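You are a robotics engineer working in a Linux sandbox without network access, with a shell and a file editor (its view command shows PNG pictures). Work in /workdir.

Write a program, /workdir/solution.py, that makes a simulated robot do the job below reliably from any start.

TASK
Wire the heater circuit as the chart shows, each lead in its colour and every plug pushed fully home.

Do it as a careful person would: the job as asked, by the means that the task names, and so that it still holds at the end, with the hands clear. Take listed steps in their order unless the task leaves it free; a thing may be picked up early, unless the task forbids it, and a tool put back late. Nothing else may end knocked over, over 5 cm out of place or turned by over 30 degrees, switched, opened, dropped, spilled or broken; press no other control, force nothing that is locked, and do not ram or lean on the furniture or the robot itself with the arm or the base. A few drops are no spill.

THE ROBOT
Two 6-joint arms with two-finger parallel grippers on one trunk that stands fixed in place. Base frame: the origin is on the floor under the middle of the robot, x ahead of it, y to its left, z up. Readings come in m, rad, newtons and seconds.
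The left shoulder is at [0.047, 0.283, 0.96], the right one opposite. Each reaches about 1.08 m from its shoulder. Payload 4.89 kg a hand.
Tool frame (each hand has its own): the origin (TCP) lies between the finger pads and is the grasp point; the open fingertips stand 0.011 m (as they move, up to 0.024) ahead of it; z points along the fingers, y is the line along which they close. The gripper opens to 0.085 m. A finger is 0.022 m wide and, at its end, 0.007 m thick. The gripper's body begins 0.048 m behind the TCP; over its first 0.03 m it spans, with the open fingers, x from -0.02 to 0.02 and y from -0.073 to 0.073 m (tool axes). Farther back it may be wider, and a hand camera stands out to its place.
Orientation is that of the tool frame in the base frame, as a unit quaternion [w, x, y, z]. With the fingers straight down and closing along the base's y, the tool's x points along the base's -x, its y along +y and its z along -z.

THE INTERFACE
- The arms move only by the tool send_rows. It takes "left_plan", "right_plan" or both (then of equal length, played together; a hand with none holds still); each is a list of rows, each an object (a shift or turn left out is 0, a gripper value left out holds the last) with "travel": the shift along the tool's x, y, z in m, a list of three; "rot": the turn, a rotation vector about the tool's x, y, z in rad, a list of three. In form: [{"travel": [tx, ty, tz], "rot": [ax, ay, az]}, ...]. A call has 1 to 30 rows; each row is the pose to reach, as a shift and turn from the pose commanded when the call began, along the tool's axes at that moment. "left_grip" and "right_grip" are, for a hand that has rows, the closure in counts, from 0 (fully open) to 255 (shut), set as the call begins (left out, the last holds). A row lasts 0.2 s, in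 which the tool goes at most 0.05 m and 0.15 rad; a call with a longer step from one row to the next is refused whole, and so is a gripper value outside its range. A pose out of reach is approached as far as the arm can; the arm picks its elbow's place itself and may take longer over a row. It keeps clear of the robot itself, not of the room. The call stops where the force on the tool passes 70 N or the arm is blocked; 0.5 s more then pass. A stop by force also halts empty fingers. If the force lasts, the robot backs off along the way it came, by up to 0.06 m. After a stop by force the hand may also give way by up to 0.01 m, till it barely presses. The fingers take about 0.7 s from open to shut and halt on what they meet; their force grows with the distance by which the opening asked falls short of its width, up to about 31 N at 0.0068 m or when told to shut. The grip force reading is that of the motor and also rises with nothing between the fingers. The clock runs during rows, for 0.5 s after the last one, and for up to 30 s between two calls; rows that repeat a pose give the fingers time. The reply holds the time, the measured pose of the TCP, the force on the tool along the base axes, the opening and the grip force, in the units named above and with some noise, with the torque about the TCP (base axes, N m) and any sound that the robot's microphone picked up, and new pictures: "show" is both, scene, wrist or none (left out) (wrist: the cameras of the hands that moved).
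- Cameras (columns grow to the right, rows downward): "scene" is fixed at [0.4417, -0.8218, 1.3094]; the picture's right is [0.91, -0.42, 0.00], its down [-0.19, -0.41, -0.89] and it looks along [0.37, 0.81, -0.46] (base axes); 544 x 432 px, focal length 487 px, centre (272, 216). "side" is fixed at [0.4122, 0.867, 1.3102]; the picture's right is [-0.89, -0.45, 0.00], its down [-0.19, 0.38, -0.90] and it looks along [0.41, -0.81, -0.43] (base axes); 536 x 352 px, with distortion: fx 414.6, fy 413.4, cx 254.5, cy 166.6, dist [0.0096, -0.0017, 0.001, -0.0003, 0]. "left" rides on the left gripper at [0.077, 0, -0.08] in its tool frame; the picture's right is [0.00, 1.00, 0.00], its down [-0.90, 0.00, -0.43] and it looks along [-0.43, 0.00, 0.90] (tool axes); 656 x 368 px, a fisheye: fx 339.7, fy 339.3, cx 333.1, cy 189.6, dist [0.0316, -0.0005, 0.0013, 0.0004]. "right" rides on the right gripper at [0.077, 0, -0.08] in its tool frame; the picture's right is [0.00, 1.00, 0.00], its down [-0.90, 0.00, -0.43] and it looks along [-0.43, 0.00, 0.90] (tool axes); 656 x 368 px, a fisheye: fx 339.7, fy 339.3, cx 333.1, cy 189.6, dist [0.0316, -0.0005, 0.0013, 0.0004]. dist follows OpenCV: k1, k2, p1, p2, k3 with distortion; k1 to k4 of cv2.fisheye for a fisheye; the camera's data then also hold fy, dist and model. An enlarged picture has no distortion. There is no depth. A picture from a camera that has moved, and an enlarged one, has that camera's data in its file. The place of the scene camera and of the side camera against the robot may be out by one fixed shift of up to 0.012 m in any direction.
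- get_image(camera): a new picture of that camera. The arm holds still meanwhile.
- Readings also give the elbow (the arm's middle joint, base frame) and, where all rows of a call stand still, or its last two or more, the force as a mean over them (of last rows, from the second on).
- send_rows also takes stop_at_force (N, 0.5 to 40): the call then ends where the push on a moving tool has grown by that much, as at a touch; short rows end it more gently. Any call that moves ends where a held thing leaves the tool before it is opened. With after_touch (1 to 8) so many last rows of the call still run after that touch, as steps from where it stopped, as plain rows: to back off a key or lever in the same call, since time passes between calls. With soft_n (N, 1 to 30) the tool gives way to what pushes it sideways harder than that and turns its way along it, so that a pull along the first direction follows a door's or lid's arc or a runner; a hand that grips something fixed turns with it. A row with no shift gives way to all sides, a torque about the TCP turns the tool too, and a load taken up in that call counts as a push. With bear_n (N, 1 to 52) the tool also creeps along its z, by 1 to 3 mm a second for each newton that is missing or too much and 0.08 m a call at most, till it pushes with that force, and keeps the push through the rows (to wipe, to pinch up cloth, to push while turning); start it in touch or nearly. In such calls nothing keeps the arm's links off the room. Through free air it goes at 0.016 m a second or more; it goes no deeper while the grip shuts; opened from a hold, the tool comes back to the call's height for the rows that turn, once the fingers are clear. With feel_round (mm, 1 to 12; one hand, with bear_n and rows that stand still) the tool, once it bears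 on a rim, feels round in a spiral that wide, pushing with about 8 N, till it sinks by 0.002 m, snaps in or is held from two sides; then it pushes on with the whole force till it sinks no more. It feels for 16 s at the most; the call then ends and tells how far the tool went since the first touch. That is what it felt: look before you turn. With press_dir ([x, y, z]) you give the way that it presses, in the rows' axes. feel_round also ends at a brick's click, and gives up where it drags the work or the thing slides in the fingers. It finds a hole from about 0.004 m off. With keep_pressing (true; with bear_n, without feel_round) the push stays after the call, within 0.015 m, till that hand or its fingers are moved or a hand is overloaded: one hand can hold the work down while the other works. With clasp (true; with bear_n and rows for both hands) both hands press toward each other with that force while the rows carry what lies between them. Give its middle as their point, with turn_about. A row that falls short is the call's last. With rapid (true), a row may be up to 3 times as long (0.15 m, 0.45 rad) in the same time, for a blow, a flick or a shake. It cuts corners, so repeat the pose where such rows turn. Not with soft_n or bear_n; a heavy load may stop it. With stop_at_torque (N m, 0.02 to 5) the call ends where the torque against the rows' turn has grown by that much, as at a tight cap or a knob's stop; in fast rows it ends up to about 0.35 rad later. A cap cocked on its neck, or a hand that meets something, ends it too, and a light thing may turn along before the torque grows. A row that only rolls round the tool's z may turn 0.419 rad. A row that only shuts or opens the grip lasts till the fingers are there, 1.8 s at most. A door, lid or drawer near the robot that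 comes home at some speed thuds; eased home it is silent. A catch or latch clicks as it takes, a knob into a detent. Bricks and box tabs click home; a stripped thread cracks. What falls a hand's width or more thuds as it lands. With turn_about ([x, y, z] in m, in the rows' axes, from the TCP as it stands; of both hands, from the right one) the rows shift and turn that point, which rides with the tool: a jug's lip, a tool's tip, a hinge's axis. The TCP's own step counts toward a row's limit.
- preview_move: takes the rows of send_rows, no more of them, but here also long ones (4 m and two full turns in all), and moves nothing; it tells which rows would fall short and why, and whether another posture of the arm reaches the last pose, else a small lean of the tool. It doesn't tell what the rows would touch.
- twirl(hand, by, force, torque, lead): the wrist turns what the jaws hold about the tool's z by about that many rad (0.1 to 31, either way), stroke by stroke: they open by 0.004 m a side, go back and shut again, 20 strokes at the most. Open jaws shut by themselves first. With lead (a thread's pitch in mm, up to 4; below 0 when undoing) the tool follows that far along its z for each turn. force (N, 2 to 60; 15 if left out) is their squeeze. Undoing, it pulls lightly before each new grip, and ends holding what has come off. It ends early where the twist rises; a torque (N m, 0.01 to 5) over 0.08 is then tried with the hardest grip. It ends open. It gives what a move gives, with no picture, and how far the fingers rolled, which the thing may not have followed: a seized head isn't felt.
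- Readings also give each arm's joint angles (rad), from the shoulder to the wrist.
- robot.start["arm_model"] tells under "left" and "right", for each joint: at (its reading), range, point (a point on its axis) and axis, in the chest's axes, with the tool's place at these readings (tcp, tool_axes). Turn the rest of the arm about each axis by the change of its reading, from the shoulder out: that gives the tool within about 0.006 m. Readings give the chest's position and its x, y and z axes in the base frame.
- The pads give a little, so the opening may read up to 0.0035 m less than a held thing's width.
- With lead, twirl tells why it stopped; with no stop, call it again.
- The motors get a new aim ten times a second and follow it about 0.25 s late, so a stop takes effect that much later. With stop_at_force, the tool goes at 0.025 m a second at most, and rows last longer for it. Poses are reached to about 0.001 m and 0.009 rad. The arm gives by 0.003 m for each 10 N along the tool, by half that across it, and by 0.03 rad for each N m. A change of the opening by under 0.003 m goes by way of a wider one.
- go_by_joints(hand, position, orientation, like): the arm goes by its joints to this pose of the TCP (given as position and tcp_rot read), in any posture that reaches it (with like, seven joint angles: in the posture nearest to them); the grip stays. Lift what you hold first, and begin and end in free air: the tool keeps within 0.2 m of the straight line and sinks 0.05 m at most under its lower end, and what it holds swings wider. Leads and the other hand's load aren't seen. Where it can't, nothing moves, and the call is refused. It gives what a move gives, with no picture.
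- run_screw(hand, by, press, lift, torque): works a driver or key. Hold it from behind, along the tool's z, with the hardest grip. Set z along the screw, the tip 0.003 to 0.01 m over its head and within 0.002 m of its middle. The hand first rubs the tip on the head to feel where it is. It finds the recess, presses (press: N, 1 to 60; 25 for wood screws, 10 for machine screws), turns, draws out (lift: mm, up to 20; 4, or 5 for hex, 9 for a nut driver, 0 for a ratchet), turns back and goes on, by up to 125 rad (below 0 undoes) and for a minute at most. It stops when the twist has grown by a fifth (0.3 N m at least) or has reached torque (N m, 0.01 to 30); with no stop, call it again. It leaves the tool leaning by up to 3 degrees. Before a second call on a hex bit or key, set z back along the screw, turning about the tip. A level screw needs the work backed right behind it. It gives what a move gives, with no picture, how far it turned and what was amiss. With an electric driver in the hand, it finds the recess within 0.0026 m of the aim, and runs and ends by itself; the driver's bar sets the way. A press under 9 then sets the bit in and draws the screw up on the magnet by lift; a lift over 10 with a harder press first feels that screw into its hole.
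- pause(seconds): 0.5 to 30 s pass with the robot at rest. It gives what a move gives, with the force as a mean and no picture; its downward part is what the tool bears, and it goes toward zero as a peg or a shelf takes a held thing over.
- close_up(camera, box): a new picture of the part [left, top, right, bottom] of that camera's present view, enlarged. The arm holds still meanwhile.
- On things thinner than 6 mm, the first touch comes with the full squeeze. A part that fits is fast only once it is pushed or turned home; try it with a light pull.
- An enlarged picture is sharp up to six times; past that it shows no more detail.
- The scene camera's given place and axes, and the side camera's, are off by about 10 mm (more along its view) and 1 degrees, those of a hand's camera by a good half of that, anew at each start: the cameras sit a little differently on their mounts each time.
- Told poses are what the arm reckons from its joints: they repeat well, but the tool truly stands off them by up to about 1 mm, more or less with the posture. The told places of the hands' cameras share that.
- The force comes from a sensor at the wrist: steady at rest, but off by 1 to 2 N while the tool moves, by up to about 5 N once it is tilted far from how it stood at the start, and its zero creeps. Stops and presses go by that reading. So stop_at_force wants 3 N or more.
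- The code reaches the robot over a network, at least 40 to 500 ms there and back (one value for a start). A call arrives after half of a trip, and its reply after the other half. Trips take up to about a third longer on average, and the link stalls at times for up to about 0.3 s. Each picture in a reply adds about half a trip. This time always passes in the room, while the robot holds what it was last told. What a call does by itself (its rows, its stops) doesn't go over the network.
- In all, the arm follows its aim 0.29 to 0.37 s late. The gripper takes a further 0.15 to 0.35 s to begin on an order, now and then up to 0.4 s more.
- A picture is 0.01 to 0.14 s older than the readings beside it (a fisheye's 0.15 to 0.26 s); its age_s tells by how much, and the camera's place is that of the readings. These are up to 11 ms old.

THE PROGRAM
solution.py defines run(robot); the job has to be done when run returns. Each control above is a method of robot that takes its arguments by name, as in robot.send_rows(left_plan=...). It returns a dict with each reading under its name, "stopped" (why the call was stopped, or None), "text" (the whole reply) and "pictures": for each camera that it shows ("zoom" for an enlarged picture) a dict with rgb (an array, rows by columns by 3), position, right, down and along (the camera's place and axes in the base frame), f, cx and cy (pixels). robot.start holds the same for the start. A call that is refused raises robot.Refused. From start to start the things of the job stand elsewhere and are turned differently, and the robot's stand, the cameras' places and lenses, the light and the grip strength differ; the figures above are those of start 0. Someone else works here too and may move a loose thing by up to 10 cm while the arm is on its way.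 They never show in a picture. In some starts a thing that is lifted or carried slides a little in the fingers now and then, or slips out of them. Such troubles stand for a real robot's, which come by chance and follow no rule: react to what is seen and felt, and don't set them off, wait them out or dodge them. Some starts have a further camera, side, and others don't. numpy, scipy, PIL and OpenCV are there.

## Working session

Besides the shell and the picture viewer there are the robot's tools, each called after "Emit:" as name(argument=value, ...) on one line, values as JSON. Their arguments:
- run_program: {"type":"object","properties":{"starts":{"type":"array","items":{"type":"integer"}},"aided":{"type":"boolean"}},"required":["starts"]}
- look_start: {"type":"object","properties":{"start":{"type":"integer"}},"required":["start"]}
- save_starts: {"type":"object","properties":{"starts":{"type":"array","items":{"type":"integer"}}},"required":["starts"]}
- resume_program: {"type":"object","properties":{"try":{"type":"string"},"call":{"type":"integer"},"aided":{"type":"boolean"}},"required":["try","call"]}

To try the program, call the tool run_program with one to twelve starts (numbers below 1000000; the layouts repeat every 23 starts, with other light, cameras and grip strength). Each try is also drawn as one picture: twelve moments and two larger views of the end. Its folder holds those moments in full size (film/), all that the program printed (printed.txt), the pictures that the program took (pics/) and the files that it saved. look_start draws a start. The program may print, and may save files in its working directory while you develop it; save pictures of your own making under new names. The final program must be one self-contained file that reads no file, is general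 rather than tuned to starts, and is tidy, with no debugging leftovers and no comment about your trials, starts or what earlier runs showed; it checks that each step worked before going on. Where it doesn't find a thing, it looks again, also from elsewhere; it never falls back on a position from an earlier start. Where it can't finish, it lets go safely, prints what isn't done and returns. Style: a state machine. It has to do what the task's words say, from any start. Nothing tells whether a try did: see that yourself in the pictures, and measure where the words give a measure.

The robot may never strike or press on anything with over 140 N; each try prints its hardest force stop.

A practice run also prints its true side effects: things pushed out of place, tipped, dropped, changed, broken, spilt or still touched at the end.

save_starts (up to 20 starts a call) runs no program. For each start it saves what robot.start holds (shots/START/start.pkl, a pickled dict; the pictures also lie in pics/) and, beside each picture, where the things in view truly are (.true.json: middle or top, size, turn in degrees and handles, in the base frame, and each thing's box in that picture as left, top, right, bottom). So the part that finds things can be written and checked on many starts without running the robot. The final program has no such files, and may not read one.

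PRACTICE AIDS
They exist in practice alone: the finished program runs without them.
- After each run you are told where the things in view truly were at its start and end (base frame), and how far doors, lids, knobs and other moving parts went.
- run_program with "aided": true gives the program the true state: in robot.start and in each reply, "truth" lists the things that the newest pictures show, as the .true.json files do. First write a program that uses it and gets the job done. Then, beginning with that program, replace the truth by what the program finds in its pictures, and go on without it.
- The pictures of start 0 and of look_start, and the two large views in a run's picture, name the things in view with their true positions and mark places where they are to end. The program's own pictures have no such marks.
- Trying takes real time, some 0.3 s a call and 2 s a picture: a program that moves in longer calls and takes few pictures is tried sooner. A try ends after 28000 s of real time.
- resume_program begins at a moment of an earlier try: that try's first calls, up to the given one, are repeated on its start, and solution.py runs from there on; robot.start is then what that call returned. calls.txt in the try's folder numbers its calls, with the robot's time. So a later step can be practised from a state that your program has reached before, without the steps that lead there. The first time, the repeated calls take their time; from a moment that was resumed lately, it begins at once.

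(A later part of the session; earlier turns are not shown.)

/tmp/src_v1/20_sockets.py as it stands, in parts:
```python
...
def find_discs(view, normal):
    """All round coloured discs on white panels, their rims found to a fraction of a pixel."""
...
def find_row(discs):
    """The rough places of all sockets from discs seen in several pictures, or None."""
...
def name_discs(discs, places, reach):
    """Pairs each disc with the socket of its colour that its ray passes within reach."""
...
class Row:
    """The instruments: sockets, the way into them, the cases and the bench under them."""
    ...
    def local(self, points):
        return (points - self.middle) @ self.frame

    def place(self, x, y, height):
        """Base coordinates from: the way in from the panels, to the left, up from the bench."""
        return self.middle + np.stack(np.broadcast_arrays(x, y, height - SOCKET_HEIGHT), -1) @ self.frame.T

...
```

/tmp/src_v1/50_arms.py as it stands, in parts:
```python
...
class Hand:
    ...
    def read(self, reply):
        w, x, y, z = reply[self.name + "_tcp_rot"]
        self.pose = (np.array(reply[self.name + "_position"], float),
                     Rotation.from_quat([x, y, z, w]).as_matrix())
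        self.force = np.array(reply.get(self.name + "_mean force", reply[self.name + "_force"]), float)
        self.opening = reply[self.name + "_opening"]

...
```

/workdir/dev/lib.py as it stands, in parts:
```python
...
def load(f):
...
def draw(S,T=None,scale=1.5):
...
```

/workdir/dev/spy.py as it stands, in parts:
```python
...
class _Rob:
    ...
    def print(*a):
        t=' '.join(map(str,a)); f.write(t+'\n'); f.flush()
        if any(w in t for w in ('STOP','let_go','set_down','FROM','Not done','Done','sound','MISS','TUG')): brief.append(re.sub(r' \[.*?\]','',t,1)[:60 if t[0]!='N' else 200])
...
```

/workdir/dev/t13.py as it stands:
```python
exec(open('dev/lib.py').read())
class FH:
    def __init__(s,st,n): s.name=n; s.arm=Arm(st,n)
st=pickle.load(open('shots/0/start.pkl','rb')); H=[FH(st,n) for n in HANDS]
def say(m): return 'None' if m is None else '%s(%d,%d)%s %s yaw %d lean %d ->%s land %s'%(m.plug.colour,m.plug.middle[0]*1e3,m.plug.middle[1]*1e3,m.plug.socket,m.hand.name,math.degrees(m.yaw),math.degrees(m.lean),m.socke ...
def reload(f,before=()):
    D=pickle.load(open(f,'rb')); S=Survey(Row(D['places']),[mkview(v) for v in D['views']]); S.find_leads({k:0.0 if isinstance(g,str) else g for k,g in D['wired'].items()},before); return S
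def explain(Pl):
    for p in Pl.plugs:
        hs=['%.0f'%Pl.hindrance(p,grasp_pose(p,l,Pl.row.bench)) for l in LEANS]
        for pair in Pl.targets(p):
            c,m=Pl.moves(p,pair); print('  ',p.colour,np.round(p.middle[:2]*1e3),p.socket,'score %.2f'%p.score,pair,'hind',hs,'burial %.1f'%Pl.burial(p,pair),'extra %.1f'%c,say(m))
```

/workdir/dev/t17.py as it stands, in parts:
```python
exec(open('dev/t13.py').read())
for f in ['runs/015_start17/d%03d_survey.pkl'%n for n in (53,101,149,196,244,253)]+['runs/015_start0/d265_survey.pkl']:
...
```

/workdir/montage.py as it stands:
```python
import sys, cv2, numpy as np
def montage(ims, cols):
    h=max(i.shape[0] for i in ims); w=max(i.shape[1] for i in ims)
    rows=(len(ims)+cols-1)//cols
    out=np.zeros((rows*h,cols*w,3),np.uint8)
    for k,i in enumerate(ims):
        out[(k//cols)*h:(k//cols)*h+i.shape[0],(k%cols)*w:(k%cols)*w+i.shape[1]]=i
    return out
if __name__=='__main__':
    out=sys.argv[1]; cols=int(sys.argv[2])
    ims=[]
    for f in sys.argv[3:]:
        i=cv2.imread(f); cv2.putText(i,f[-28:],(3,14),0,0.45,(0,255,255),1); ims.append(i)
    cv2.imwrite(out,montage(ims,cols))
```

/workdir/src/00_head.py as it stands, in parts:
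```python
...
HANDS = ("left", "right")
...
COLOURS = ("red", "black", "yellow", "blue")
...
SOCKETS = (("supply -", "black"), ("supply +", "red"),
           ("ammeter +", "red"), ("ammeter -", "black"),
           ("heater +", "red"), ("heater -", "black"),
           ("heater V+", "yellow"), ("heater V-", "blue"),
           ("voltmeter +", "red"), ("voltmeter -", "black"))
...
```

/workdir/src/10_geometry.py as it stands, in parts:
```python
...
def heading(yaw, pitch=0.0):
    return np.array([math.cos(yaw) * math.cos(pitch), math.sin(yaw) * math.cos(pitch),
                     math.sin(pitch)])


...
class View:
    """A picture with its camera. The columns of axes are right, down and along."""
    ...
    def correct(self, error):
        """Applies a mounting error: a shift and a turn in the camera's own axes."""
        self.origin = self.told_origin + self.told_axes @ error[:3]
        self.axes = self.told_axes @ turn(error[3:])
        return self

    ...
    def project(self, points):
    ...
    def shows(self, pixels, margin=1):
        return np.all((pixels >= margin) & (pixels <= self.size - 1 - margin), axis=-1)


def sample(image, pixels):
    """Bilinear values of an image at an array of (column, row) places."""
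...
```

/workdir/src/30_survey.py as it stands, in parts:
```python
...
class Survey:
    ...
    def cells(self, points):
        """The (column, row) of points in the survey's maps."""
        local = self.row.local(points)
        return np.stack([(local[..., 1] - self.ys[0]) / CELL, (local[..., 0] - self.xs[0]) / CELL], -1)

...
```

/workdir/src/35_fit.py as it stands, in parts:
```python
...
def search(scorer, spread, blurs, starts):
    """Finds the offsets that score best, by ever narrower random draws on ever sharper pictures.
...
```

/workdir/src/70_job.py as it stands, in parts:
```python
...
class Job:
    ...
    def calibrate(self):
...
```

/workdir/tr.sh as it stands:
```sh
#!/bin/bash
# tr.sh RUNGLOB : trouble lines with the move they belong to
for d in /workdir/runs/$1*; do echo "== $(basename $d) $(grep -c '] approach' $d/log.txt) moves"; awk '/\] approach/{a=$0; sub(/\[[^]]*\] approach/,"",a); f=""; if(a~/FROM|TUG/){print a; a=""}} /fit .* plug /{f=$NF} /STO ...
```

```bash
cd /workdir && cat > dev/cal.py <<'EOF'
exec(open('dev/lib.py').read())
from PIL import Image
def pic(f):
    d=json.load(open(f)); d['rgb']=np.array(Image.open(f[:-4]+'png').convert('RGB')); return View(d)
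def calviews(run):
    n=int(re.search(r'#(\d+) .*look_round',open(run+'/log.txt').read()).group(1))
    V={h:[] for h in HANDS}
    for h in HANDS:
        for f in sorted(glob.glob(run+'/pics/*_%s.json'%h),key=lambda f:int(os.path.basename(f).split('_')[0])):
            k=int(os.path.basename(f).split('_')[0])
            if 0<k<=n:
                v=pic(f); v.name=f
                if V[h] and k-V[h][-1].k<=1: V[h].pop()
                v.k=k; V[h].append(v)
    return V
EOF
cat > dev/t18.py <<'EOF'
exec(open('dev/cal.py').read())
for run in sorted(glob.glob('runs/018*'))+sorted(glob.glob('runs/015*')):
    V=calviews(run)
    D={h:[d for v in V[h][:3] for d in find_discs(v,heading(0))] for h in HANDS}
    pl=find_row(D['left']+D['right'])
    if pl is None: print(run,'NO ROW'); continue
    for h in HANDS:
        E=[d for v in V[h][3:] for d in find_discs(v,heading(Row(pl).yaw))]
        N=name_discs(D[h]+E,pl,0.025); e,p,m=calibrate(N,pl)
        print(run[5:],h[0],len(V[h]),np.bincount([k for k,_ in N],minlength=10),'miss %.2f'%(m*1e3),'x',np.round((p[:,0]-np.median(p[:,0]))*1e3).astype(int),'z',np.round(p[:,2]*1e3-785).astype(int))
EOF
python3 dev/t18.py
```

```text
018_start24 l 8 [7 7 7 8 8 7 5 4 1 1] miss 0.08 x [ 0  0  0  0  0  0  0  0 -3 -3] z [0 0 0 0 0 0 0 0 2 1]
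018_start24 r 10 [ 1  3  7  7 10 10 10 10  9  7] miss 0.07 x [-1  0  0  0  0  0  0  0  0  0] z [2 2 1 1 1 1 1 1 1 1]
018_start25 l 8 [4 3 0 2 0 2 0 3 0 1] miss 0.01 x [ 1  1 -1  1 -2  1 -3  1 -5 -2] z [1 1 7 0 7 1 7 0 7 3]
018_start25 r 10 [ 1  2  6  6 10 10 10 10  8  7] miss 0.09 x [-6 -1  0  0  0  0  0  0  0  0] z [7 2 1 1 1 1 1 1 0 0]
018_start27 l 7 [6 6 7 7 7 6 5 5 1 1] miss 0.05 x [ 0  0  0  0  0  0  0  0 -1  0] z [ 0  0  0  0  0  0  0 -1  0  0]
018_start27 r 11 [ 1  2  4  7 11 11 11 11  9  7] miss 0.08 x [2 0 0 0 0 0 0 0 0 0] z [-1  1  1  0  1  0  0  0  0 -1]
018_start28 l 7 [6 7 7 7 6 4 4 4 1 1] miss 0.04 x [ 0  0  0  0  0  0  0  0 -4 -4] z [0 0 0 0 0 0 0 0 4 4]
018_start28 r 10 [ 1  2  7  8 10 10 10 10  9  8] miss 0.06 x [-6  0  0  0  0  0  0  0  0  0] z [7 1 1 1 1 0 0 0 0 0]
018_start29 l 7 [7 7 7 7 7 6 5 5 1 1] miss 0.05 x [ 0  0  0  0  0  0  1  1 -3 -3] z [0 0 0 0 0 0 0 0 4 4]
018_start29 r 11 [ 1  2  6  6  9 10 10 11 10  8] miss 0.10 x [-1 -1  0  0  0  0  0  0  0  0] z [2 2 0 0 0 0 0 0 0 0]
018_start30 l 8 [8 8 8 8 8 5 5 3 1 1] miss 0.08 x [ 0  0  0  0  0  0  0  1 -6 -5] z [0 0 0 0 0 0 0 0 6 6]
018_start30 r 10 [ 1  2  5  7  9 10 10 10  9  8] miss 0.15 x [-8  1  0  0  0  0  0  0  0  0] z [5 0 0 0 0 0 0 0 0 0]
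018_start31 l 8 [6 7 8 8 7 6 4 2 1 1] miss 0.05 x [ 0  0  0  0  0  0  0  1 -4 -3] z [ 0  0  0  0  0 -1 -1 -1  4  2]
018_start31 r 10 [ 1  2  6  7  9 10 10  9  9  8] miss 0.08 x [-4  0  0  0  0  0  0  0  0  0] z [5 1 1 1 1 1 1 1 1 1]
018_start32 l 8 [7 8 8 8 7 4 4 5 1 1] miss 0.09 x [ 0  0  0  0  0  0  0  1 -4 -4] z [1 1 1 1 1 1 1 1 5 5]
018_start32 r 10 [1 2 5 6 9 9 9 9 8 7] miss 0.10 x [0 0 0 0 0 0 0 0 0 0] z [2 1 1 1 1 1 1 1 1 0]
018_start33 l 8 [7 7 7 8 6 4 3 3 1 1] miss 0.10 x [0 0 0 0 0 0 1 0 3 3] z [ 0  0  0  0  0  0 -1  1 -2 -2]
018_start33 r 10 [ 1  2  6  6 10 10 10 10  8  7] miss 0.09 x [-1  1  0  0  0  0  0  0  0  0] z [3 1 2 2 2 2 2 2 2 2]
018_start34 l 8 [7 8 8 8 7 6 4 3 1 1] miss 0.08 x [ 0  0  0  0  0  0  0  0 -5 -5] z [1 1 1 0 0 0 0 0 4 4]
018_start34 r 10 [ 1  2  6  7  9 10  9 10 10  9] miss 0.08 x [-4  0  0  0  0  0  0  0  0  0] z [5 2 1 1 1 1 0 0 0 0]
018_start35 l 8 [7 8 8 8 5 4 3 5 1 1] miss 0.04 x [ 0  0  0  0  0  0  0  0 -2 -2] z [0 0 1 1 1 0 0 0 2 2]
018_start35 r 10 [ 1  2  6  6  9 10 10 10  9  8] miss 0.08 x [-2  0  0  0  0  0  0  0  0  1] z [2 0 0 0 0 0 0 0 1 1]
018_start36 l 8 [8 8 8 8 7 4 5 4 1 1] miss 0.05 x [0 0 0 0 0 0 0 0 1 1] z [-2 -2 -1 -1 -1 -2 -2 -2 -2 -2]
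018_start36 r 10 [ 3  3  6  8 10 10  9  9  8  7] miss 0.09 x [ 0 -1  0  0  0  0  0  0  0  0] z [-1 -1 -1 -1 -1  0  0  0  0  0]
015_start0 l 8 [7 7 8 8 8 6 3 5 1 1] miss 0.08 x [ 0  0  0  0  0  0  0  0 -4 -3] z [0 0 0 0 0 0 0 0 3 3]
015_start0 r 10 [ 1  2  7  9 10 10 10  9  8  6] miss 0.15 x [-5  1  0  0  0  0  0  0  0  1] z [ 4  0  0  0  0  0  0  0  0 -1]
015_start17 l 8 [8 8 8 8 5 4 5 4 1 1] miss 0.05 x [-1  0  0  0  0  0  0  0  4  4] z [ 1  1  1  1  0  0  0  0 -3 -3]
015_start17 r 10 [ 1  1  6  8 10 10 10  9  9  7] miss 0.06 x [10  6  0  0  0  0  0  0  0  0] z [-8 -7  0  0  0  0  0  1  1  1]
015_start3 l 8 [7 7 8 8 7 5 3 3 1 1] miss 0.07 x [0 0 0 0 0 0 0 1 7 6] z [ 0  0  0  1  1  1  1  1 -5 -3]
015_start3 r 10 [ 1  2  3  7 10 10 10 10  8  6] miss 0.12 x [ 5 -1  0  0  0  0  0  0  0  0] z [-3  3  1  1  1  1  1  1  0  0]
```

```bash
cd /workdir && ls runs/018_start25/pics | grep json | tr '\n' ' ' | cut -c1-900; echo; head -5 runs/018_start25/log.txt; sed -n 28,52p runs/018_start25/calls.txt | cut -c1-120; cat > /tmp/a.py <<'EOF'
exec(open('dev/cal.py').read())
V=calviews('runs/018_start25')
ims=[]
for v in V['left'][3:7]:
    im=v.rgb[...,::-1].copy()
    for d in find_discs(v,heading(0)): cv2.circle(im,tuple(np.rint(d.pixel).astype(int).tolist()),3,(0,255,0),-1)
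    ims.append(im)
cv2.imwrite('view/a.png',montage(ims,2))
EOF
python3 /tmp/a.py
```

```text
000_left.json 000_right.json 000_scene.json 000_side.json 002_left.json 003_right.json 005_left.json 006_right.json 009_left.json 010_right.json 012_right.json 014_right.json 017_right.json 019_right.json 021_right.json 022_right.json 025_right.json 027_right.json 031_left.json 033_left.json 035_left.json 036_left.json 039_left.json 041_left.json 043_left.json 046_left.json 049_left.json 050_right.json 053_left.json 054_right.json 056_left.json 057_right.json 061_left.json 069_zoom.json 079_left.json 080_right.json 083_left.json 084_right.json 086_left.json 087_right.json 090_zoom.json 094_right.json 095_right.json 1000_zoom.json 1002_zoom.json 1004_zoom.json 1006_zoom.json 1008_zoom.json 1010_zoom.json 1012_zoom.json 1014_zoom.json 1016_zoom.json 1019_left.json 101_zoom.json 1024_zoom.json 1027_zoom.json 1030_zoom.json 1039_left.json 1040_right.json 1042_left.json 1043_right.json 1045_l

#0 [0s/0s] calibrate 
#41 [131s/41s] look_round 
#50 [156s/48s] inspect 
#50 [156s/48s] choose 
   wired  loose red(815,343,-29|0.82>y435) red(741,147,29|0.81>y57) red(875,435,-29|0.76>y343) red(801,57,29|0.72>y147) bla(763,-122,-7|0.80>y103) bla(797,103,-7|0.73>y-122) yel(720,-320,15|0.92>y-226) yel(706,-226,7|0.76>y-320) blu(810,-270,0|0.86>y-160) blu(804,-160,7|0.71>y-270)
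28 28.0 s send_rows
29 28.2 s get_image
30 30.3 s send_rows
31 30.5 s get_image
32 30.7 s get_image
33 32.8 s send_rows
34 33.0 s get_image
35 35.1 s send_rows
36 35.2 s get_image
37 37.3 s send_rows
38 37.6 s get_image
39 39.3 s send_rows
40 39.4 s get_image
41 41.4 s send_rows
42 43.5 s send_rows
43 43.6 s get_image
44 43.8 s get_image
45 45.7 s send_rows
46 45.8 s get_image
47 46.1 s get_image
48 48.0 s send_rows
49 48.1 s get_image
50 48.3 s get_image
51 54.4 s send_rows
52 57.1 s send_rows
```

View /workdir/view/a.png

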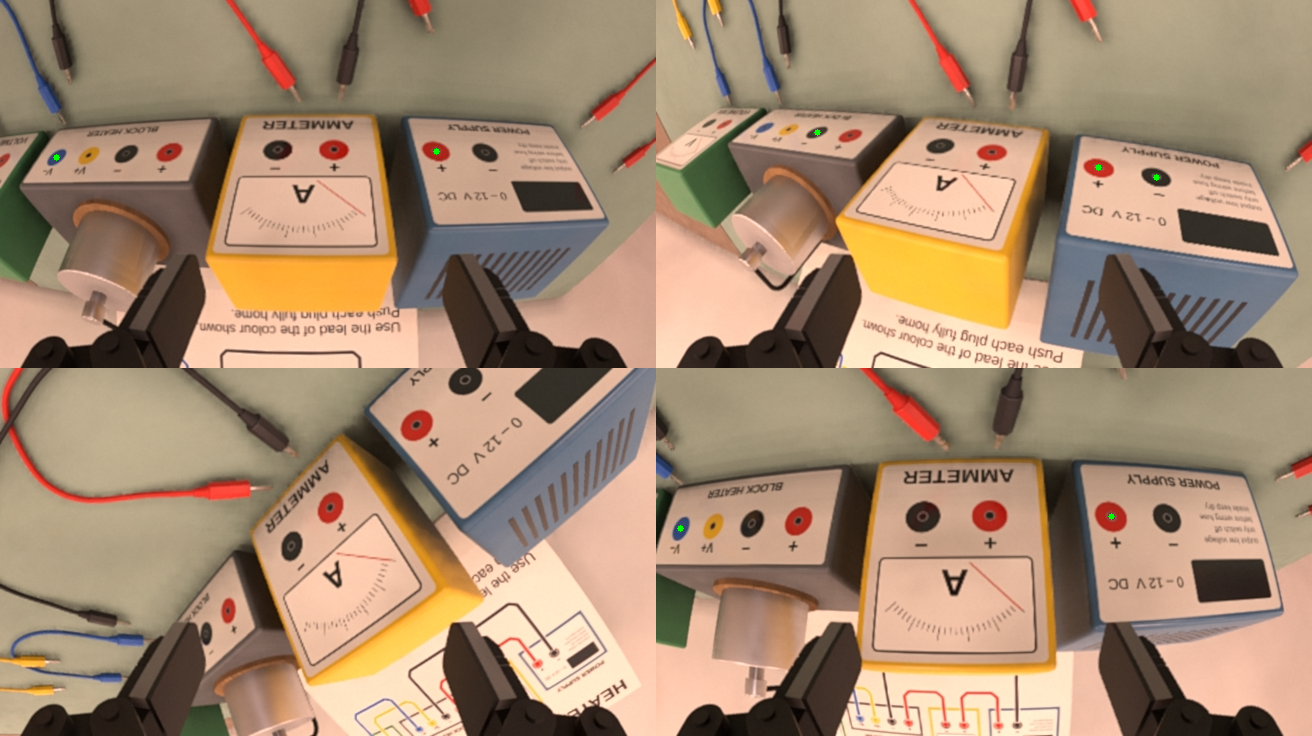

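```bash
cd /workdir && cat > dev/cal.py <<'EOF'
exec(open('dev/lib.py').read())
from PIL import Image
def pic(f):
    d=json.load(open(f)); d['rgb']=np.array(Image.open(f[:-4]+'png').convert('RGB')); return View(d)
def calviews(run):
    V={h:[] for h in HANDS}
    for h in HANDS:
        for f in sorted(glob.glob(run+'/pics/*_%s.json'%h),key=lambda f:int(os.path.basename(f).split('_')[0]))[1:]:
            v=pic(f); v.name=f
            if V[h] and np.linalg.norm(v.origin-V[h][-1].origin)<0.01 and np.abs(v.axes-V[h][-1].axes).max()<0.05: V[h].pop()
            if len(V[h])==10: break
            V[h].append(v)
    return V
EOF
cat > /tmp/a.py <<'EOF'
exec(open('dev/cal.py').read())
# colour of panel white for every camera seen so far
W=[]
for run in sorted(glob.glob('runs/018*'))+sorted(glob.glob('runs/015*')):
    V=calviews(run); st=pickle.load(open(sorted(glob.glob(run+'/state*.pkl'))[0],'rb'))
    for i,h in enumerate(HANDS):
        pl=st['sockets'][1-i*0 if run.endswith('25') else i]; w=[];ins={c:[] for c in COLOURS}
        for v in V[h][3:]:
            v.correct(st['err'][i])
            for k in range(10):
                px=v.project(pl[k]+np.array([[0,0.015,0],[0,-0.015,0],[0,0,0.007],[0,0.007,0]]))
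                if v.shows(px,5).all() and px[:,1].max()<240:
                    s=sample(v.rgb.astype(np.float32),px); w.append(s[0]); ins[SOCKETS[k][1]].append(s[3]/s[0])
        w=np.median(w,0); print(run[5:],h[0],np.round(w),'%.2f'%(w.min()/w.max()),*[c[:3]+str(np.round(np.median(ins[c],0),2)) for c in COLOURS if ins[c]])
EOF
python3 /tmp/a.py
```

```text
018_start24 l [225. 226. 214.] 0.95 red[0.84 0.23 0.2 ] bla[0.21 0.23 0.24] yel[0.97 0.82 0.25] blu[0.27 0.43 0.78]
018_start24 r [195. 195. 181.] 0.93 red[0.83 0.24 0.21] bla[0.21 0.24 0.24] yel[0.99 0.82 0.16] blu[0.2  0.41 0.81]
018_start25 l [210. 171. 144.] 0.69 red[0.86 0.51 0.49] bla[0.47 0.47 0.45] yel[0.97 0.86 0.42] blu[0.46 0.55 0.79]
018_start25 r [186. 182. 167.] 0.90 red[0.83 0.24 0.22] bla[0.22 0.24 0.24] yel[0.99 0.83 0.16] blu[0.19 0.39 0.79]
018_start27 l [161. 169. 164.] 0.95 red[0.84 0.23 0.2 ] bla[0.2  0.23 0.23] yel[0.99 0.83 0.24] blu[0.23 0.42 0.76]
018_start27 r [170. 176. 169.] 0.96 red[0.82 0.24 0.22] bla[0.21 0.23 0.23] yel[0.99 0.83 0.17] blu[0.19 0.4  0.8 ]
018_start28 l [193. 197. 184.] 0.93 red[0.83 0.24 0.2 ] bla[0.22 0.23 0.23] yel[0.99 0.83 0.23] blu[0.25 0.42 0.77]
018_start28 r [189. 188. 178.] 0.94 red[0.83 0.24 0.22] bla[0.22 0.25 0.24] yel[0.99 0.82 0.17] blu[0.2  0.4  0.82]
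018_start29 l [225. 229. 226.] 0.98 red[0.84 0.24 0.2 ] bla[0.22 0.24 0.24] yel[0.98 0.84 0.25] blu[0.26 0.44 0.77]
018_start29 r [186. 192. 185.] 0.96 red[0.81 0.26 0.23] bla[0.22 0.25 0.25] yel[1.   0.83 0.16] blu[0.21 0.4  0.8 ]
018_start30 l [153. 151. 140.] 0.92 red[0.83 0.23 0.2 ] bla[0.21 0.23 0.23] yel[0.99 0.82 0.23] blu[0.26 0.43 0.78]
018_start30 r [150. 151. 140.] 0.93 red[0.82 0.24 0.21] bla[0.21 0.24 0.23] yel[1.   0.82 0.17] blu[0.18 0.39 0.79]
018_start31 l [208. 202. 187.] 0.90 red[0.84 0.24 0.21] bla[0.23 0.25 0.25] yel[0.99 0.83 0.24] blu[0.25 0.44 0.76]
018_start31 r [195. 190. 174.] 0.90 red[0.83 0.27 0.24] bla[0.24 0.26 0.26] yel[0.99 0.83 0.18] blu[0.22 0.4  0.8 ]
018_start32 l [179. 177. 169.] 0.94 red[0.84 0.23 0.2 ] bla[0.22 0.23 0.24] yel[0.99 0.84 0.22] blu[0.25 0.41 0.76]
018_start32 r [182. 184. 177.] 0.96 red[0.83 0.25 0.22] bla[0.22 0.25 0.25] yel[0.99 0.82 0.17] blu[0.21 0.41 0.81]
018_start33 l [171. 193. 189.] 0.88 red[0.84 0.25 0.22] bla[0.22 0.26 0.26] yel[0.99 0.83 0.26] blu[0.38 0.53 0.79]
018_start33 r [200. 197. 181.] 0.91 red[0.83 0.27 0.24] bla[0.24 0.27 0.26] yel[1.01 0.83 0.17] blu[0.21 0.41 0.81]
018_start34 l [200. 184. 166.] 0.83 red[0.84 0.24 0.21] bla[0.23 0.25 0.25] yel[0.98 0.83 0.25] blu[0.27 0.44 0.77]
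018_start34 r [173. 187. 185.] 0.93 red[0.82 0.27 0.24] bla[0.22 0.25 0.26] yel[1.   0.83 0.19] blu[0.19 0.4  0.81]
018_start35 l [195. 192. 183.] 0.94 red[0.84 0.23 0.2 ] bla[0.2  0.23 0.23] yel[0.99 0.83 0.25] blu[0.27 0.44 0.79]
018_start35 r [164. 160. 150.] 0.92 red[0.83 0.24 0.2 ] bla[0.21 0.23 0.24] yel[0.99 0.82 0.16] blu[0.19 0.39 0.79]
018_start36 l [188. 187. 180.] 0.96 red[0.84 0.24 0.21] bla[0.21 0.24 0.24] yel[0.98 0.83 0.22] blu[0.24 0.43 0.77]
018_start36 r [155. 159. 154.] 0.97 red[0.83 0.24 0.21] bla[0.22 0.24 0.25] yel[1.02 0.84 0.17] blu[0.19 0.4  0.8 ]
015_start0 l [180. 186. 181.] 0.97 red[0.84 0.22 0.19] bla[0.2  0.22 0.23] yel[0.99 0.83 0.21] blu[0.25 0.42 0.79]
015_start0 r [188. 188. 173.] 0.92 red[0.84 0.24 0.2 ] bla[0.2  0.23 0.22] yel[1.   0.83 0.15] blu[0.19 0.39 0.81]
015_start17 l [194. 205. 184.] 0.90 red[0.85 0.24 0.2 ] bla[0.21 0.24 0.24] yel[0.99 0.83 0.23] blu[0.24 0.43 0.78]
015_start17 r [164. 168. 162.] 0.96 red[0.83 0.25 0.23] bla[0.21 0.24 0.24] yel[1.   0.82 0.17] blu[0.19 0.4  0.82]
015_start3 l [193. 184. 170.] 0.88 red[0.84 0.25 0.22] bla[0.23 0.25 0.25] yel[0.99 0.83 0.25] blu[0.28 0.44 0.79]
015_start3 r [195. 183. 167.] 0.86 red[0.83 0.26 0.23] bla[0.24 0.26 0.26] yel[0.99 0.82 0.18] blu[0.22 0.41 0.8 ]
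```

```bash
cd /workdir && ./tr.sh 018_start28 30; grep -n -e STOP -e "approach" -e "wired" runs/018_start28/log.txt | cut -c1-330 | head -40; cat runs/018_start28/printed.txt | head; ls runs/018_start28 | grep -v pkl
```

```text
== 018_start28 19 moves
#128  yellow (725,-80) right yaw 52 lean 14 -> 6 land None | fit 1.52 | #136 set_down z 39.1 open 11.5 
 | fit 1.52 | #138 let_go z 1.3 open 11.5 the force on the tool changed by as much as w
#280  black (753,-206) right yaw -7 lean 24 -> 5 land [660, 106] | fit 1.33 | #287 set_down z 101.4 open 11.5 the force on the tool passed its limit at 97 
 | fit 1.33 | #290 let_go z 2.5 open 11.5 the force on the tool passed its limit at 91 
#307  yellow (715,-190) right yaw 97 lean 20 -> 6 land [660, -269] | fit 1.46 | #317 set_down z 39.0 open 12.0 the force on the tool passed its limit at 81 
 | fit 1.46 | #319 let_go z 0.3 open 12.0 the force on the tool changed by as much as w
#393  black (719,44) left yaw 19 lean 2 -> TUG [-80.0, 0.0, 3.0] land None
 | fit  | #399 let_go z 12.0 open 2.8 
#412  red (829,-31) FROM 4 gap -0.1 left yaw 0 lean 14 -> 4 land [720, 148]
#500  black (829,208) FROM 0 gap -0.3 left yaw 0 lean 14 -> 0 land [660, -17]
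5:   wired  loose red(639,401,7|0.76>y291) red(643,291,7|0.73>y401) red(799,147,7|0.68>y37) red(809,37,7|0.56>y147) bla(737,-226,-22|0.80>y-4) bla(805,-4,-22|0.58>y-226) yel(767,-354,37|0.89>y-444) yel(831,-444,37|0.84>y-354) blu(815,-254,22|0.88>y-152) blu(775,-152,22|0.80>y-254)
6:#50 [177s/63s] approach blue (775,-152) right yaw 22 lean 14 -> 7 land [720, -309]
24:   wired 7:-0.1 loose red(637,401,7|0.77>y291) red(645,291,0|0.71>y401) red(797,147,7|0.71>y37) red(809,37,7|0.57>y147) bla(757,-206,-7|0.78>y0) bla(793,0,-180|0.54>y-206) yel(767,-354,37|0.89>y-444) yel(831,-444,37|0.85>y-354) blu(731,-270,-29|0.85>7)
25:#76 [291s/116s] approach blue (731,-270) right yaw -29 lean 14 -> 9 land None
43:   wired 7:-0.1 9:-0.1 loose red(637,401,7|0.79>y291) red(645,291,0|0.70>y401) red(799,147,7|0.70>y39) red(813,39,7|0.57>y147) bla(757,-206,-7|0.76>y0) bla(793,0,172|0.56>y-206) yel(767,-354,37|0.88>y-444) yel(831,-444,37|0.83>y-354)
44:#101 [381s/162s] approach yellow (767,-354) right yaw 37 lean 14 -> 8 land [720, -74]
62:   wired 7:-0.1 8:-0.1 9:-0.1 loose red(639,401,7|0.79>y291) red(643,291,7|0.73>y401) red(799,147,7|0.66>y37) red(809,37,7|0.58>y147) bla(757,-206,-7|0.69>y0) bla(793,0,172|0.57>y-206) yel(725,-80,52|0.73>8)
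63:#128 [492s/216s] approach yellow (725,-80) right yaw 52 lean 14 -> 6 land None
72:   #138 STOP stopped in row 20 (right hand): the force on the tool changed by as much as was asked; the commanded pose now lies on the row's line, as far along as 
81:   wired 7:-0.1 8:-0.1 9:-0.1 loose red(639,401,7|0.78>y291) red(643,291,7|0.71>y401) red(799,147,7|0.71>y37) red(809,37,7|0.60>y147) bla(761,-206,-7|0.60>y0) bla(793,0,172|0.56>y-206) yel(663,-140,45|0.86>8)
82:#151 [595s/263s] approach yellow (663,-140) right yaw 45 lean 14 -> 6 land None
101:   wired 6:0.0 7:-0.1 8:-0.1 9:-0.1 loose red(639,401,7|0.76>y291) red(643,291,7|0.71>y401) red(799,147,7|0.65>y37) red(809,37,7|0.56>y147) bla(753,-206,-7|0.55>y0) bla(791,0,172|0.55>y-206)
102:#177 [693s/311s] approach red (799,147) left yaw 7 lean 14 -> 3 land [720, -67]
120:   wired 3:-0.1 6:0.0 7:-0.1 8:-0.1 9:-0.1 loose red(637,401,7|0.78>y291) red(645,291,0|0.73>y401) red(715,-74,-45|0.64>3) bla(805,-4,-22|0.56>y-206) bla(753,-206,-7|0.53>y-4)
121:#203 [804s/362s] approach red (715,-74) right yaw -45 lean 14 -> 4 land None
139:   wired 3:-0.1 4:-0.1 6:0.0 7:-0.1 8:-0.1 9:-0.1 loose red(639,401,7|0.79>y291) red(643,291,7|0.73>y401) bla(753,-206,-7|0.53>y-12) bla(821,-12,-15|0.47>y-206)
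140:#228 [904s/410s] approach red (639,401) left yaw 7 lean 14 -> 1 land None
158:   wired 1:-0.1 3:-0.1 4:-0.1 6:0.0 7:-0.1 8:-0.1 9:-0.1 loose red(665,275,82|0.81>1) bla(753,-206,-7|0.55>y1) bla(791,1,142|0.46>y-206)
159:#253 [1007s/457s] approach red (665,275) left yaw 82 lean 14 -> 2 land None
178:   wired 1:-0.1 2:-0.1 3:-0.1 4:-0.1 6:0.0 7:-0.1 8:-0.1 9:-0.1 loose bla(753,-206,-7|0.51>y1) bla(791,1,142|0.47>y-206)
179:#280 [1132s/507s] approach black (753,-206) right yaw -7 lean 24 -> 5 land [660, 106]
183:   #287 STOP stopped in row 10 (right hand): the force on the tool passed its limit at 97 N (the readings are from after the stop); the commanded pose is now the m
185:   #288 STOP stopped in row 6 (right hand): the force on the tool passed its limit at 91 N (the readings are from after the stop); the commanded pose is now the me
188:   #292 STOP stopped in row 7 (right hand): the force on the tool passed its limit at 81 N (the readings are from after the stop); the commanded pose is now the me
201:   wired 1:-0.1 2:-0.1 3:-0.1 4:-0.1 7:-0.1 9:-0.1 loose bla(759,-212,37|0.53>y9) bla(795,9,135|0.44>y-212) yel(773,-192,15|0.74>y-190) yel(715,-190,97|0.55>y-192)
202:#307 [1300s/567s] approach yellow (715,-190) right yaw 97 lean 20 -> 6 land [660, -269]
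211:   #319 STOP stopped in row 21 (right hand): the force on the tool changed by as much as was asked; the commanded pose now lies on the row's line, as far along as 
220:   wired 1:-0.1 2:-0.1 3:-0.1 4:-0.1 7:-0.1 9:-0.1 loose bla(797,7,135|0.45>y-182) bla(775,-182,-67|0.45>y7) yel(633,-224,-45|0.86>y-82) yel(725,-82,-7|0.47>y-224)
221:#332 [1411s/620s] approach yellow (633,-224) right yaw -45 lean 14 -> 8 land None
239:   wired 1:-0.1 2:-0.1 3:-0.1 4:-0.1 7:-0.1 8:-0.1 9:-0.1 loose bla(795,9,135|0.47>y-180) bla(775,-180,-75|0.43>y9) yel(723,-76,52|0.63>8)
240:#358 [1492s/666s] approach yellow (723,-76) right yaw 52 lean 14 -> 6 land None
259:   wired 1:-0.1 2:-0.1 3:-0.1 4:-0.1 6:-0.2 7:-0.1 8:-0.1 9:-0.1 loose bla(773,-192,-75|0.55>y9) bla(795,9,135|0.47>y-192)
263:   wired 1:-0.1 2:-0.1 3:-0.1 4:-0.1 6:-0.2 7:-0.1 8:-0.1 9:-0.1 loose bla(773,-194,-75|0.51>y1) bla(805,1,-29|0.51>y-194)
264:#393 [1597s/725s] approach black (719,44) left yaw 19 lean 2 -> TUG [-80.0, 0.0, 3.0] land None
275:   wired 1:-0.1 2:-0.1 4:-0.1 6:-0.2 7:-0.1 8:-0.1 9:-0.1 loose red(791,37,15|0.51>4) bla(773,-192,-75|0.55>y17) bla(787,17,127|0.47>y-192)
276:#412 [1670s/763s] approach red (829,-31) FROM 4 gap -0.1 left yaw 0 lean 14 -> 4 land [720, 148]
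294:   wired 1:-0.1 2:-0.1 4:-0.1 6:-0.2 7:-0.1 8:-0.1 9:-0.1 loose red(719,109,82|0.80>4) bla(803,3,-29|0.54>y-192) bla(773,-192,-75|0.53>y3)
295:#438 [1776s/816s] approach red (719,109) left yaw 82 lean 9 -> 3 land None
313:   wired 1:-0.1 2:-0.1 3:-0.1 4:-0.1 6:-0.2 7:-0.1 8:-0.1 9:-0.1 loose bla(773,-192,-75|0.54>y9) bla(795,9,135|0.43>y-192)
317:   wired 1:-0.1 2:-0.1 3:-0.1 4:-0.1 6:-0.2 7:-0.1 8:-0.1 9:-0.1 loose bla(773,-196,-67|0.50>y7) bla(791,7,165|0.50>y-196)
16 #412 approach red (829,-31) FROM 4 gap -0.1 left yaw 0 lean ; #500 approach black (829,208) FROM 0 gap -0.3 left yaw 0 lea; Done: all ten plugs are home. 2307
calls.txt
film
film.png
log.txt
pics
printed.txt
solution.py
```

```bash
cd /workdir && for d in runs/018*; do echo -n "$d: "; awk '/fit .* held/{h=$NF} /fit .* slid/{ if ($NF>h+0.05) printf "[%s] ", $0}' $d/log.txt | cut -c1-400; echo; done; grep -h -e "approach" -e STOP -e wired runs/018_start35/log.txt | cut -c1-250 | tail -32
```

```text
runs/018_start24: 
runs/018_start25: [   fit red slid  [3.7, -0.2, -1.4] yaw 0.0 pitch 0.7 score 0.54] [   fit red slid  [3.4, -0.1, -2.2] yaw 0.0 pitch 0.8 score 0.54] [   fit red slid  [2.7, 0.1, -0.5] yaw 0.9 pitch 0.2 score 0.46] [   fit red slid  [3.0, 0.0, -1.7] yaw 0.5 pitch 1.3 score 0.46] [   fit red slid  [3.6, 0.1, -1.0] yaw 0.7 pitch 1.1 score 0.47] [   fit red slid  [3.0, -0.2, -1.9] yaw 0.6 pitch 1.4 score 0.47] [   fit

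runs/018_start27: 
runs/018_start28: [   fit black slid  [-0.8, -1.5, 2.2] yaw -1.1 pitch -15.1 score 0.53] 

runs/018_start29: 
runs/018_start30: 
runs/018_start31: 
runs/018_start32: 
runs/018_start33: 
runs/018_start34: 
runs/018_start35: 
runs/018_start36: 
   wired  loose red(738,365,29|0.84>y461) red(760,305,0|0.82>y195) red(681,461,29|0.81>y365) red(765,195,7|0.76>y305) bla(759,157,0|0.76>y-58) bla(796,-58,0|0.66>y157) yel(869,-303,0|0.86>y-413) yel(873,-413,0|0.86>y-303) blu(789,1,-7|0.70>y-104) blu
#51 [190s/59s] approach blue (764,-104) right yaw -7 lean 14 -> 7 land [721, -259]
   wired 7:-0.1 loose red(760,305,0|0.85>y195) red(738,365,29|0.83>y461) red(681,461,29|0.81>y365) red(765,195,0|0.78>y305) bla(759,159,37|0.79>y-56) bla(822,-56,29|0.56>y159) yel(873,-413,0|0.87>y-303) yel(869,-303,0|0.86>y-413) blu(730,-148,-60|0.7
#77 [312s/111s] approach blue (730,-148) right yaw -60 lean 9 -> 9 land None
   wired 7:-0.1 9:0.0 loose red(738,365,29|0.84>y461) red(681,461,29|0.80>y365) red(760,305,0|0.79>y195) red(765,195,7|0.77>y305) bla(757,157,37|0.78>y-58) bla(822,-58,29|0.54>y157) yel(873,-413,0|0.88>y-303) yel(869,-303,0|0.87>y-413)
#102 [418s/157s] approach black (757,157) left yaw 37 lean 14 -> 0 land [680, 13]
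   wired 0:-0.3 7:-0.1 9:0.0 loose red(738,365,29|0.84>y461) red(760,305,0|0.84>y195) red(681,461,29|0.81>y365) red(765,195,0|0.77>y305) bla(707,13,-22|0.72>0) yel(873,-413,0|0.87>y-303) yel(869,-303,0|0.83>y-413)
#128 [529s/210s] approach black (707,13) right yaw -22 lean 14 -> 5 land None
   wired 0:-0.3 5:-0.1 7:-0.1 9:0.0 loose red(738,365,29|0.84>y461) red(681,461,29|0.80>y365) red(760,305,7|0.78>y195) red(765,195,7|0.74>y305) yel(873,-413,0|0.89>y-303) yel(869,-303,0|0.82>y-413)
#153 [628s/257s] approach yellow (873,-413) right yaw 0 lean 14 -> 8 land [660, -24]
   wired 0:-0.3 5:-0.1 7:-0.1 8:-0.2 9:0.0 loose red(738,365,29|0.83>y461) red(760,305,0|0.82>y195) red(681,461,29|0.81>y365) red(765,195,7|0.76>y305) yel(681,11,82|0.84>8)
#179 [742s/311s] approach yellow (681,11) right yaw 82 lean 14 -> 6 land None
   wired 0:-0.3 5:-0.1 6:-0.1 7:-0.1 8:-0.2 9:0.0 loose red(736,365,29|0.82>y461) red(760,305,0|0.82>y195) red(681,461,29|0.81>y365) red(765,195,7|0.76>y305)
#205 [842s/358s] approach red (765,195) left yaw 7 lean 14 -> 3 land [680, -17]
   #212 STOP stopped in row 13 (left hand): the held thing left the tool; the commanded pose is now the measured one
   wired 0:-0.3 5:-0.1 6:-0.1 7:-0.1 8:-0.2 9:0.0 loose red(738,365,29|0.81>y461) red(760,301,45|0.80>-) red(681,461,29|0.79>y365)
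#225 [917s/393s] approach red (681,461) left yaw 29 lean 14 -> 1 land None
   wired 0:-0.3 1:-0.0 5:-0.1 6:-0.1 7:-0.1 8:-0.2 9:0.0 loose red(744,349,67|0.87>1) red(762,301,37|0.81>-)
#250 [1015s/442s] approach red (744,349) left yaw 67 lean 14 -> 2 land None
   wired 0:-0.3 1:-0.0 2:0.0 5:-0.1 6:-0.1 7:-0.1 8:-0.2 9:0.0 loose red(760,301,45|0.81>2)
#277 [1135s/490s] approach red (829,218) FROM 1 gap -0.0 left yaw 0 lean 14 -> 4 land [659, 137]
   #284 STOP stopped in row 22 (left hand): the held thing left the tool; the commanded pose is now the measured one
   wired 0:-0.3 2:0.0 5:-0.1 6:-0.1 7:-0.1 8:-0.2 9:0.0 loose red(762,301,37|0.81>2)
#301 [1225s/532s] approach red (762,301) left yaw 37 lean 9 -> 1 land None
   wired 0:-0.3 1:-0.0 2:0.0 5:-0.1 6:-0.1 7:-0.1 8:-0.2 9:0.0 loose 
   wired 0:-0.3 1:-0.0 2:0.0 5:-0.1 6:-0.1 7:-0.1 8:-0.2 9:0.0 loose 
   wired 0:-0.3 1:-0.0 2:0.0 5:-0.1 6:-0.1 7:-0.1 8:-0.2 9:0.0 loose 
   wired 0:-0.3 1:-0.0 2:0.0 5:-0.1 6:-0.1 7:-0.1 8:-0.2 9:0.0 loose 
```

```bash
cd /workdir && cat > /tmp/a.py <<'EOF'
exec(open('dev/t13.py').read())
ims=[];acc=None
for r in (24,27,28,29,30,31,32,33,34,36):
    f=sorted(glob.glob('runs/018_start%d/d*_survey.pkl'%r))[-1]
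    S=reload(f); im=draw(S,scale=2)
    # crop x from -0.26..0.02, y +-0.36
    a=S.cells(S.row.place(np.array([-0.2,0.02]),np.array([-0.33,0.33]),0.0)); H_,W_=im.shape[:2]
    c0,c1=sorted((W_-a[:,0]*2).astype(int)); r0,r1=sorted((H_-a[:,1]*2).astype(int))
    im=im[r0:r1,c0:c1].copy()
    for x in (0.05,0.10,0.15): y=int((0.02+x)*1000); cv2.line(im,(0,y),(660,y),(90,90,90),1)
    cv2.putText(im,str(r),(3,14),0,0.5,(0,255,255),1); ims.append(cv2.resize(im,(660,220)))
cv2.imwrite('view/a.png',montage(ims,2))
EOF
python3 /tmp/a.py
```

```text
(no output)
```

View /workdir/view/a.png

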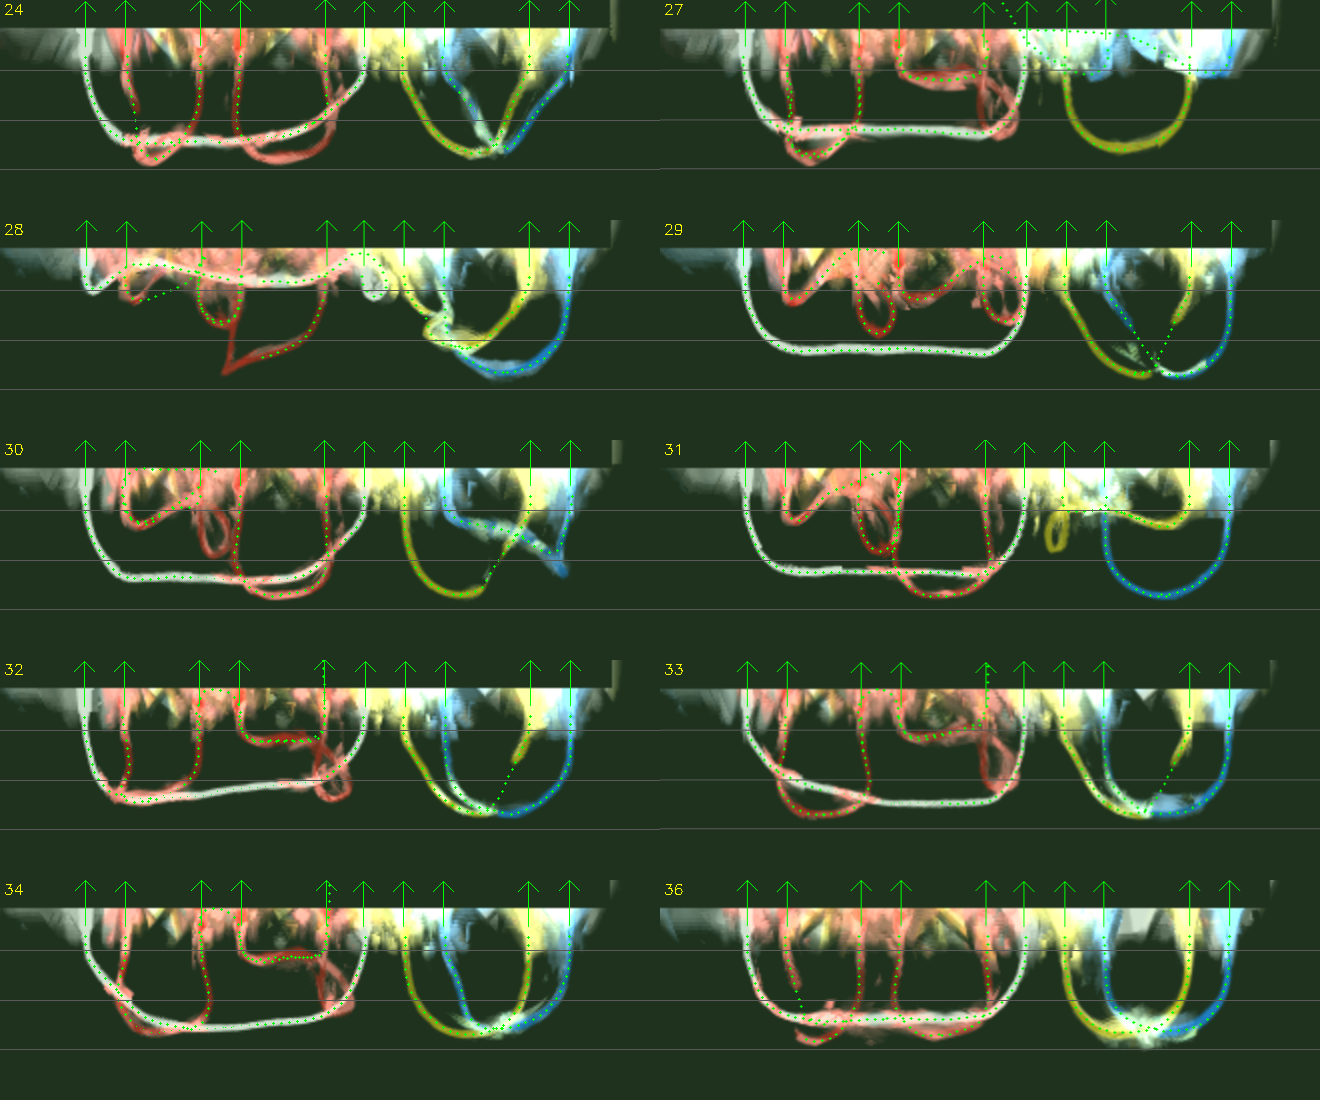

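```bash
cd /workdir && cat > /tmp/a.py <<'EOF'
exec(open('dev/cal.py').read())
run='runs/018_start29'
V=calviews(run); st=pickle.load(open(sorted(glob.glob(run+'/state*.pkl'))[0],'rb')); row=Row(st['sockets'][1])
yc=row.local(row.places[4:8])[:,1].mean()
X,R,Z0,Z1=[float(a) for a in sys.argv[1:5]]
ims=[]
for i in (3,4,5,6,7,9):
    v=V['right'][i].correct(st['err'][1]); im=cv2.resize(v.rgb[...,::-1],None,fx=2,fy=2,interpolation=cv2.INTER_CUBIC)
    a=np.arange(0,6.28,0.15)
    for z,r,c in ((Z0,R,(0,255,0)),(Z1,R,(0,0,255))):
        for q in v.project(row.place(X+r*np.cos(a),yc+r*np.sin(a),z)): cv2.circle(im,tuple(np.rint(q*2+.5).astype(int).tolist()),1,c,-1)
    c=np.clip(v.project(row.place(X,yc,0.11))*2,[200,200],[1112,536]).astype(int)
    ims.append(im[c[1]-200:c[1]+200,c[0]-200:c[0]+200])
cv2.imwrite('view/a.png',montage(ims,3))
EOF
python3 /tmp/a.py 0.055 0.028 0.086 0.14
```

```text
(no output)
```

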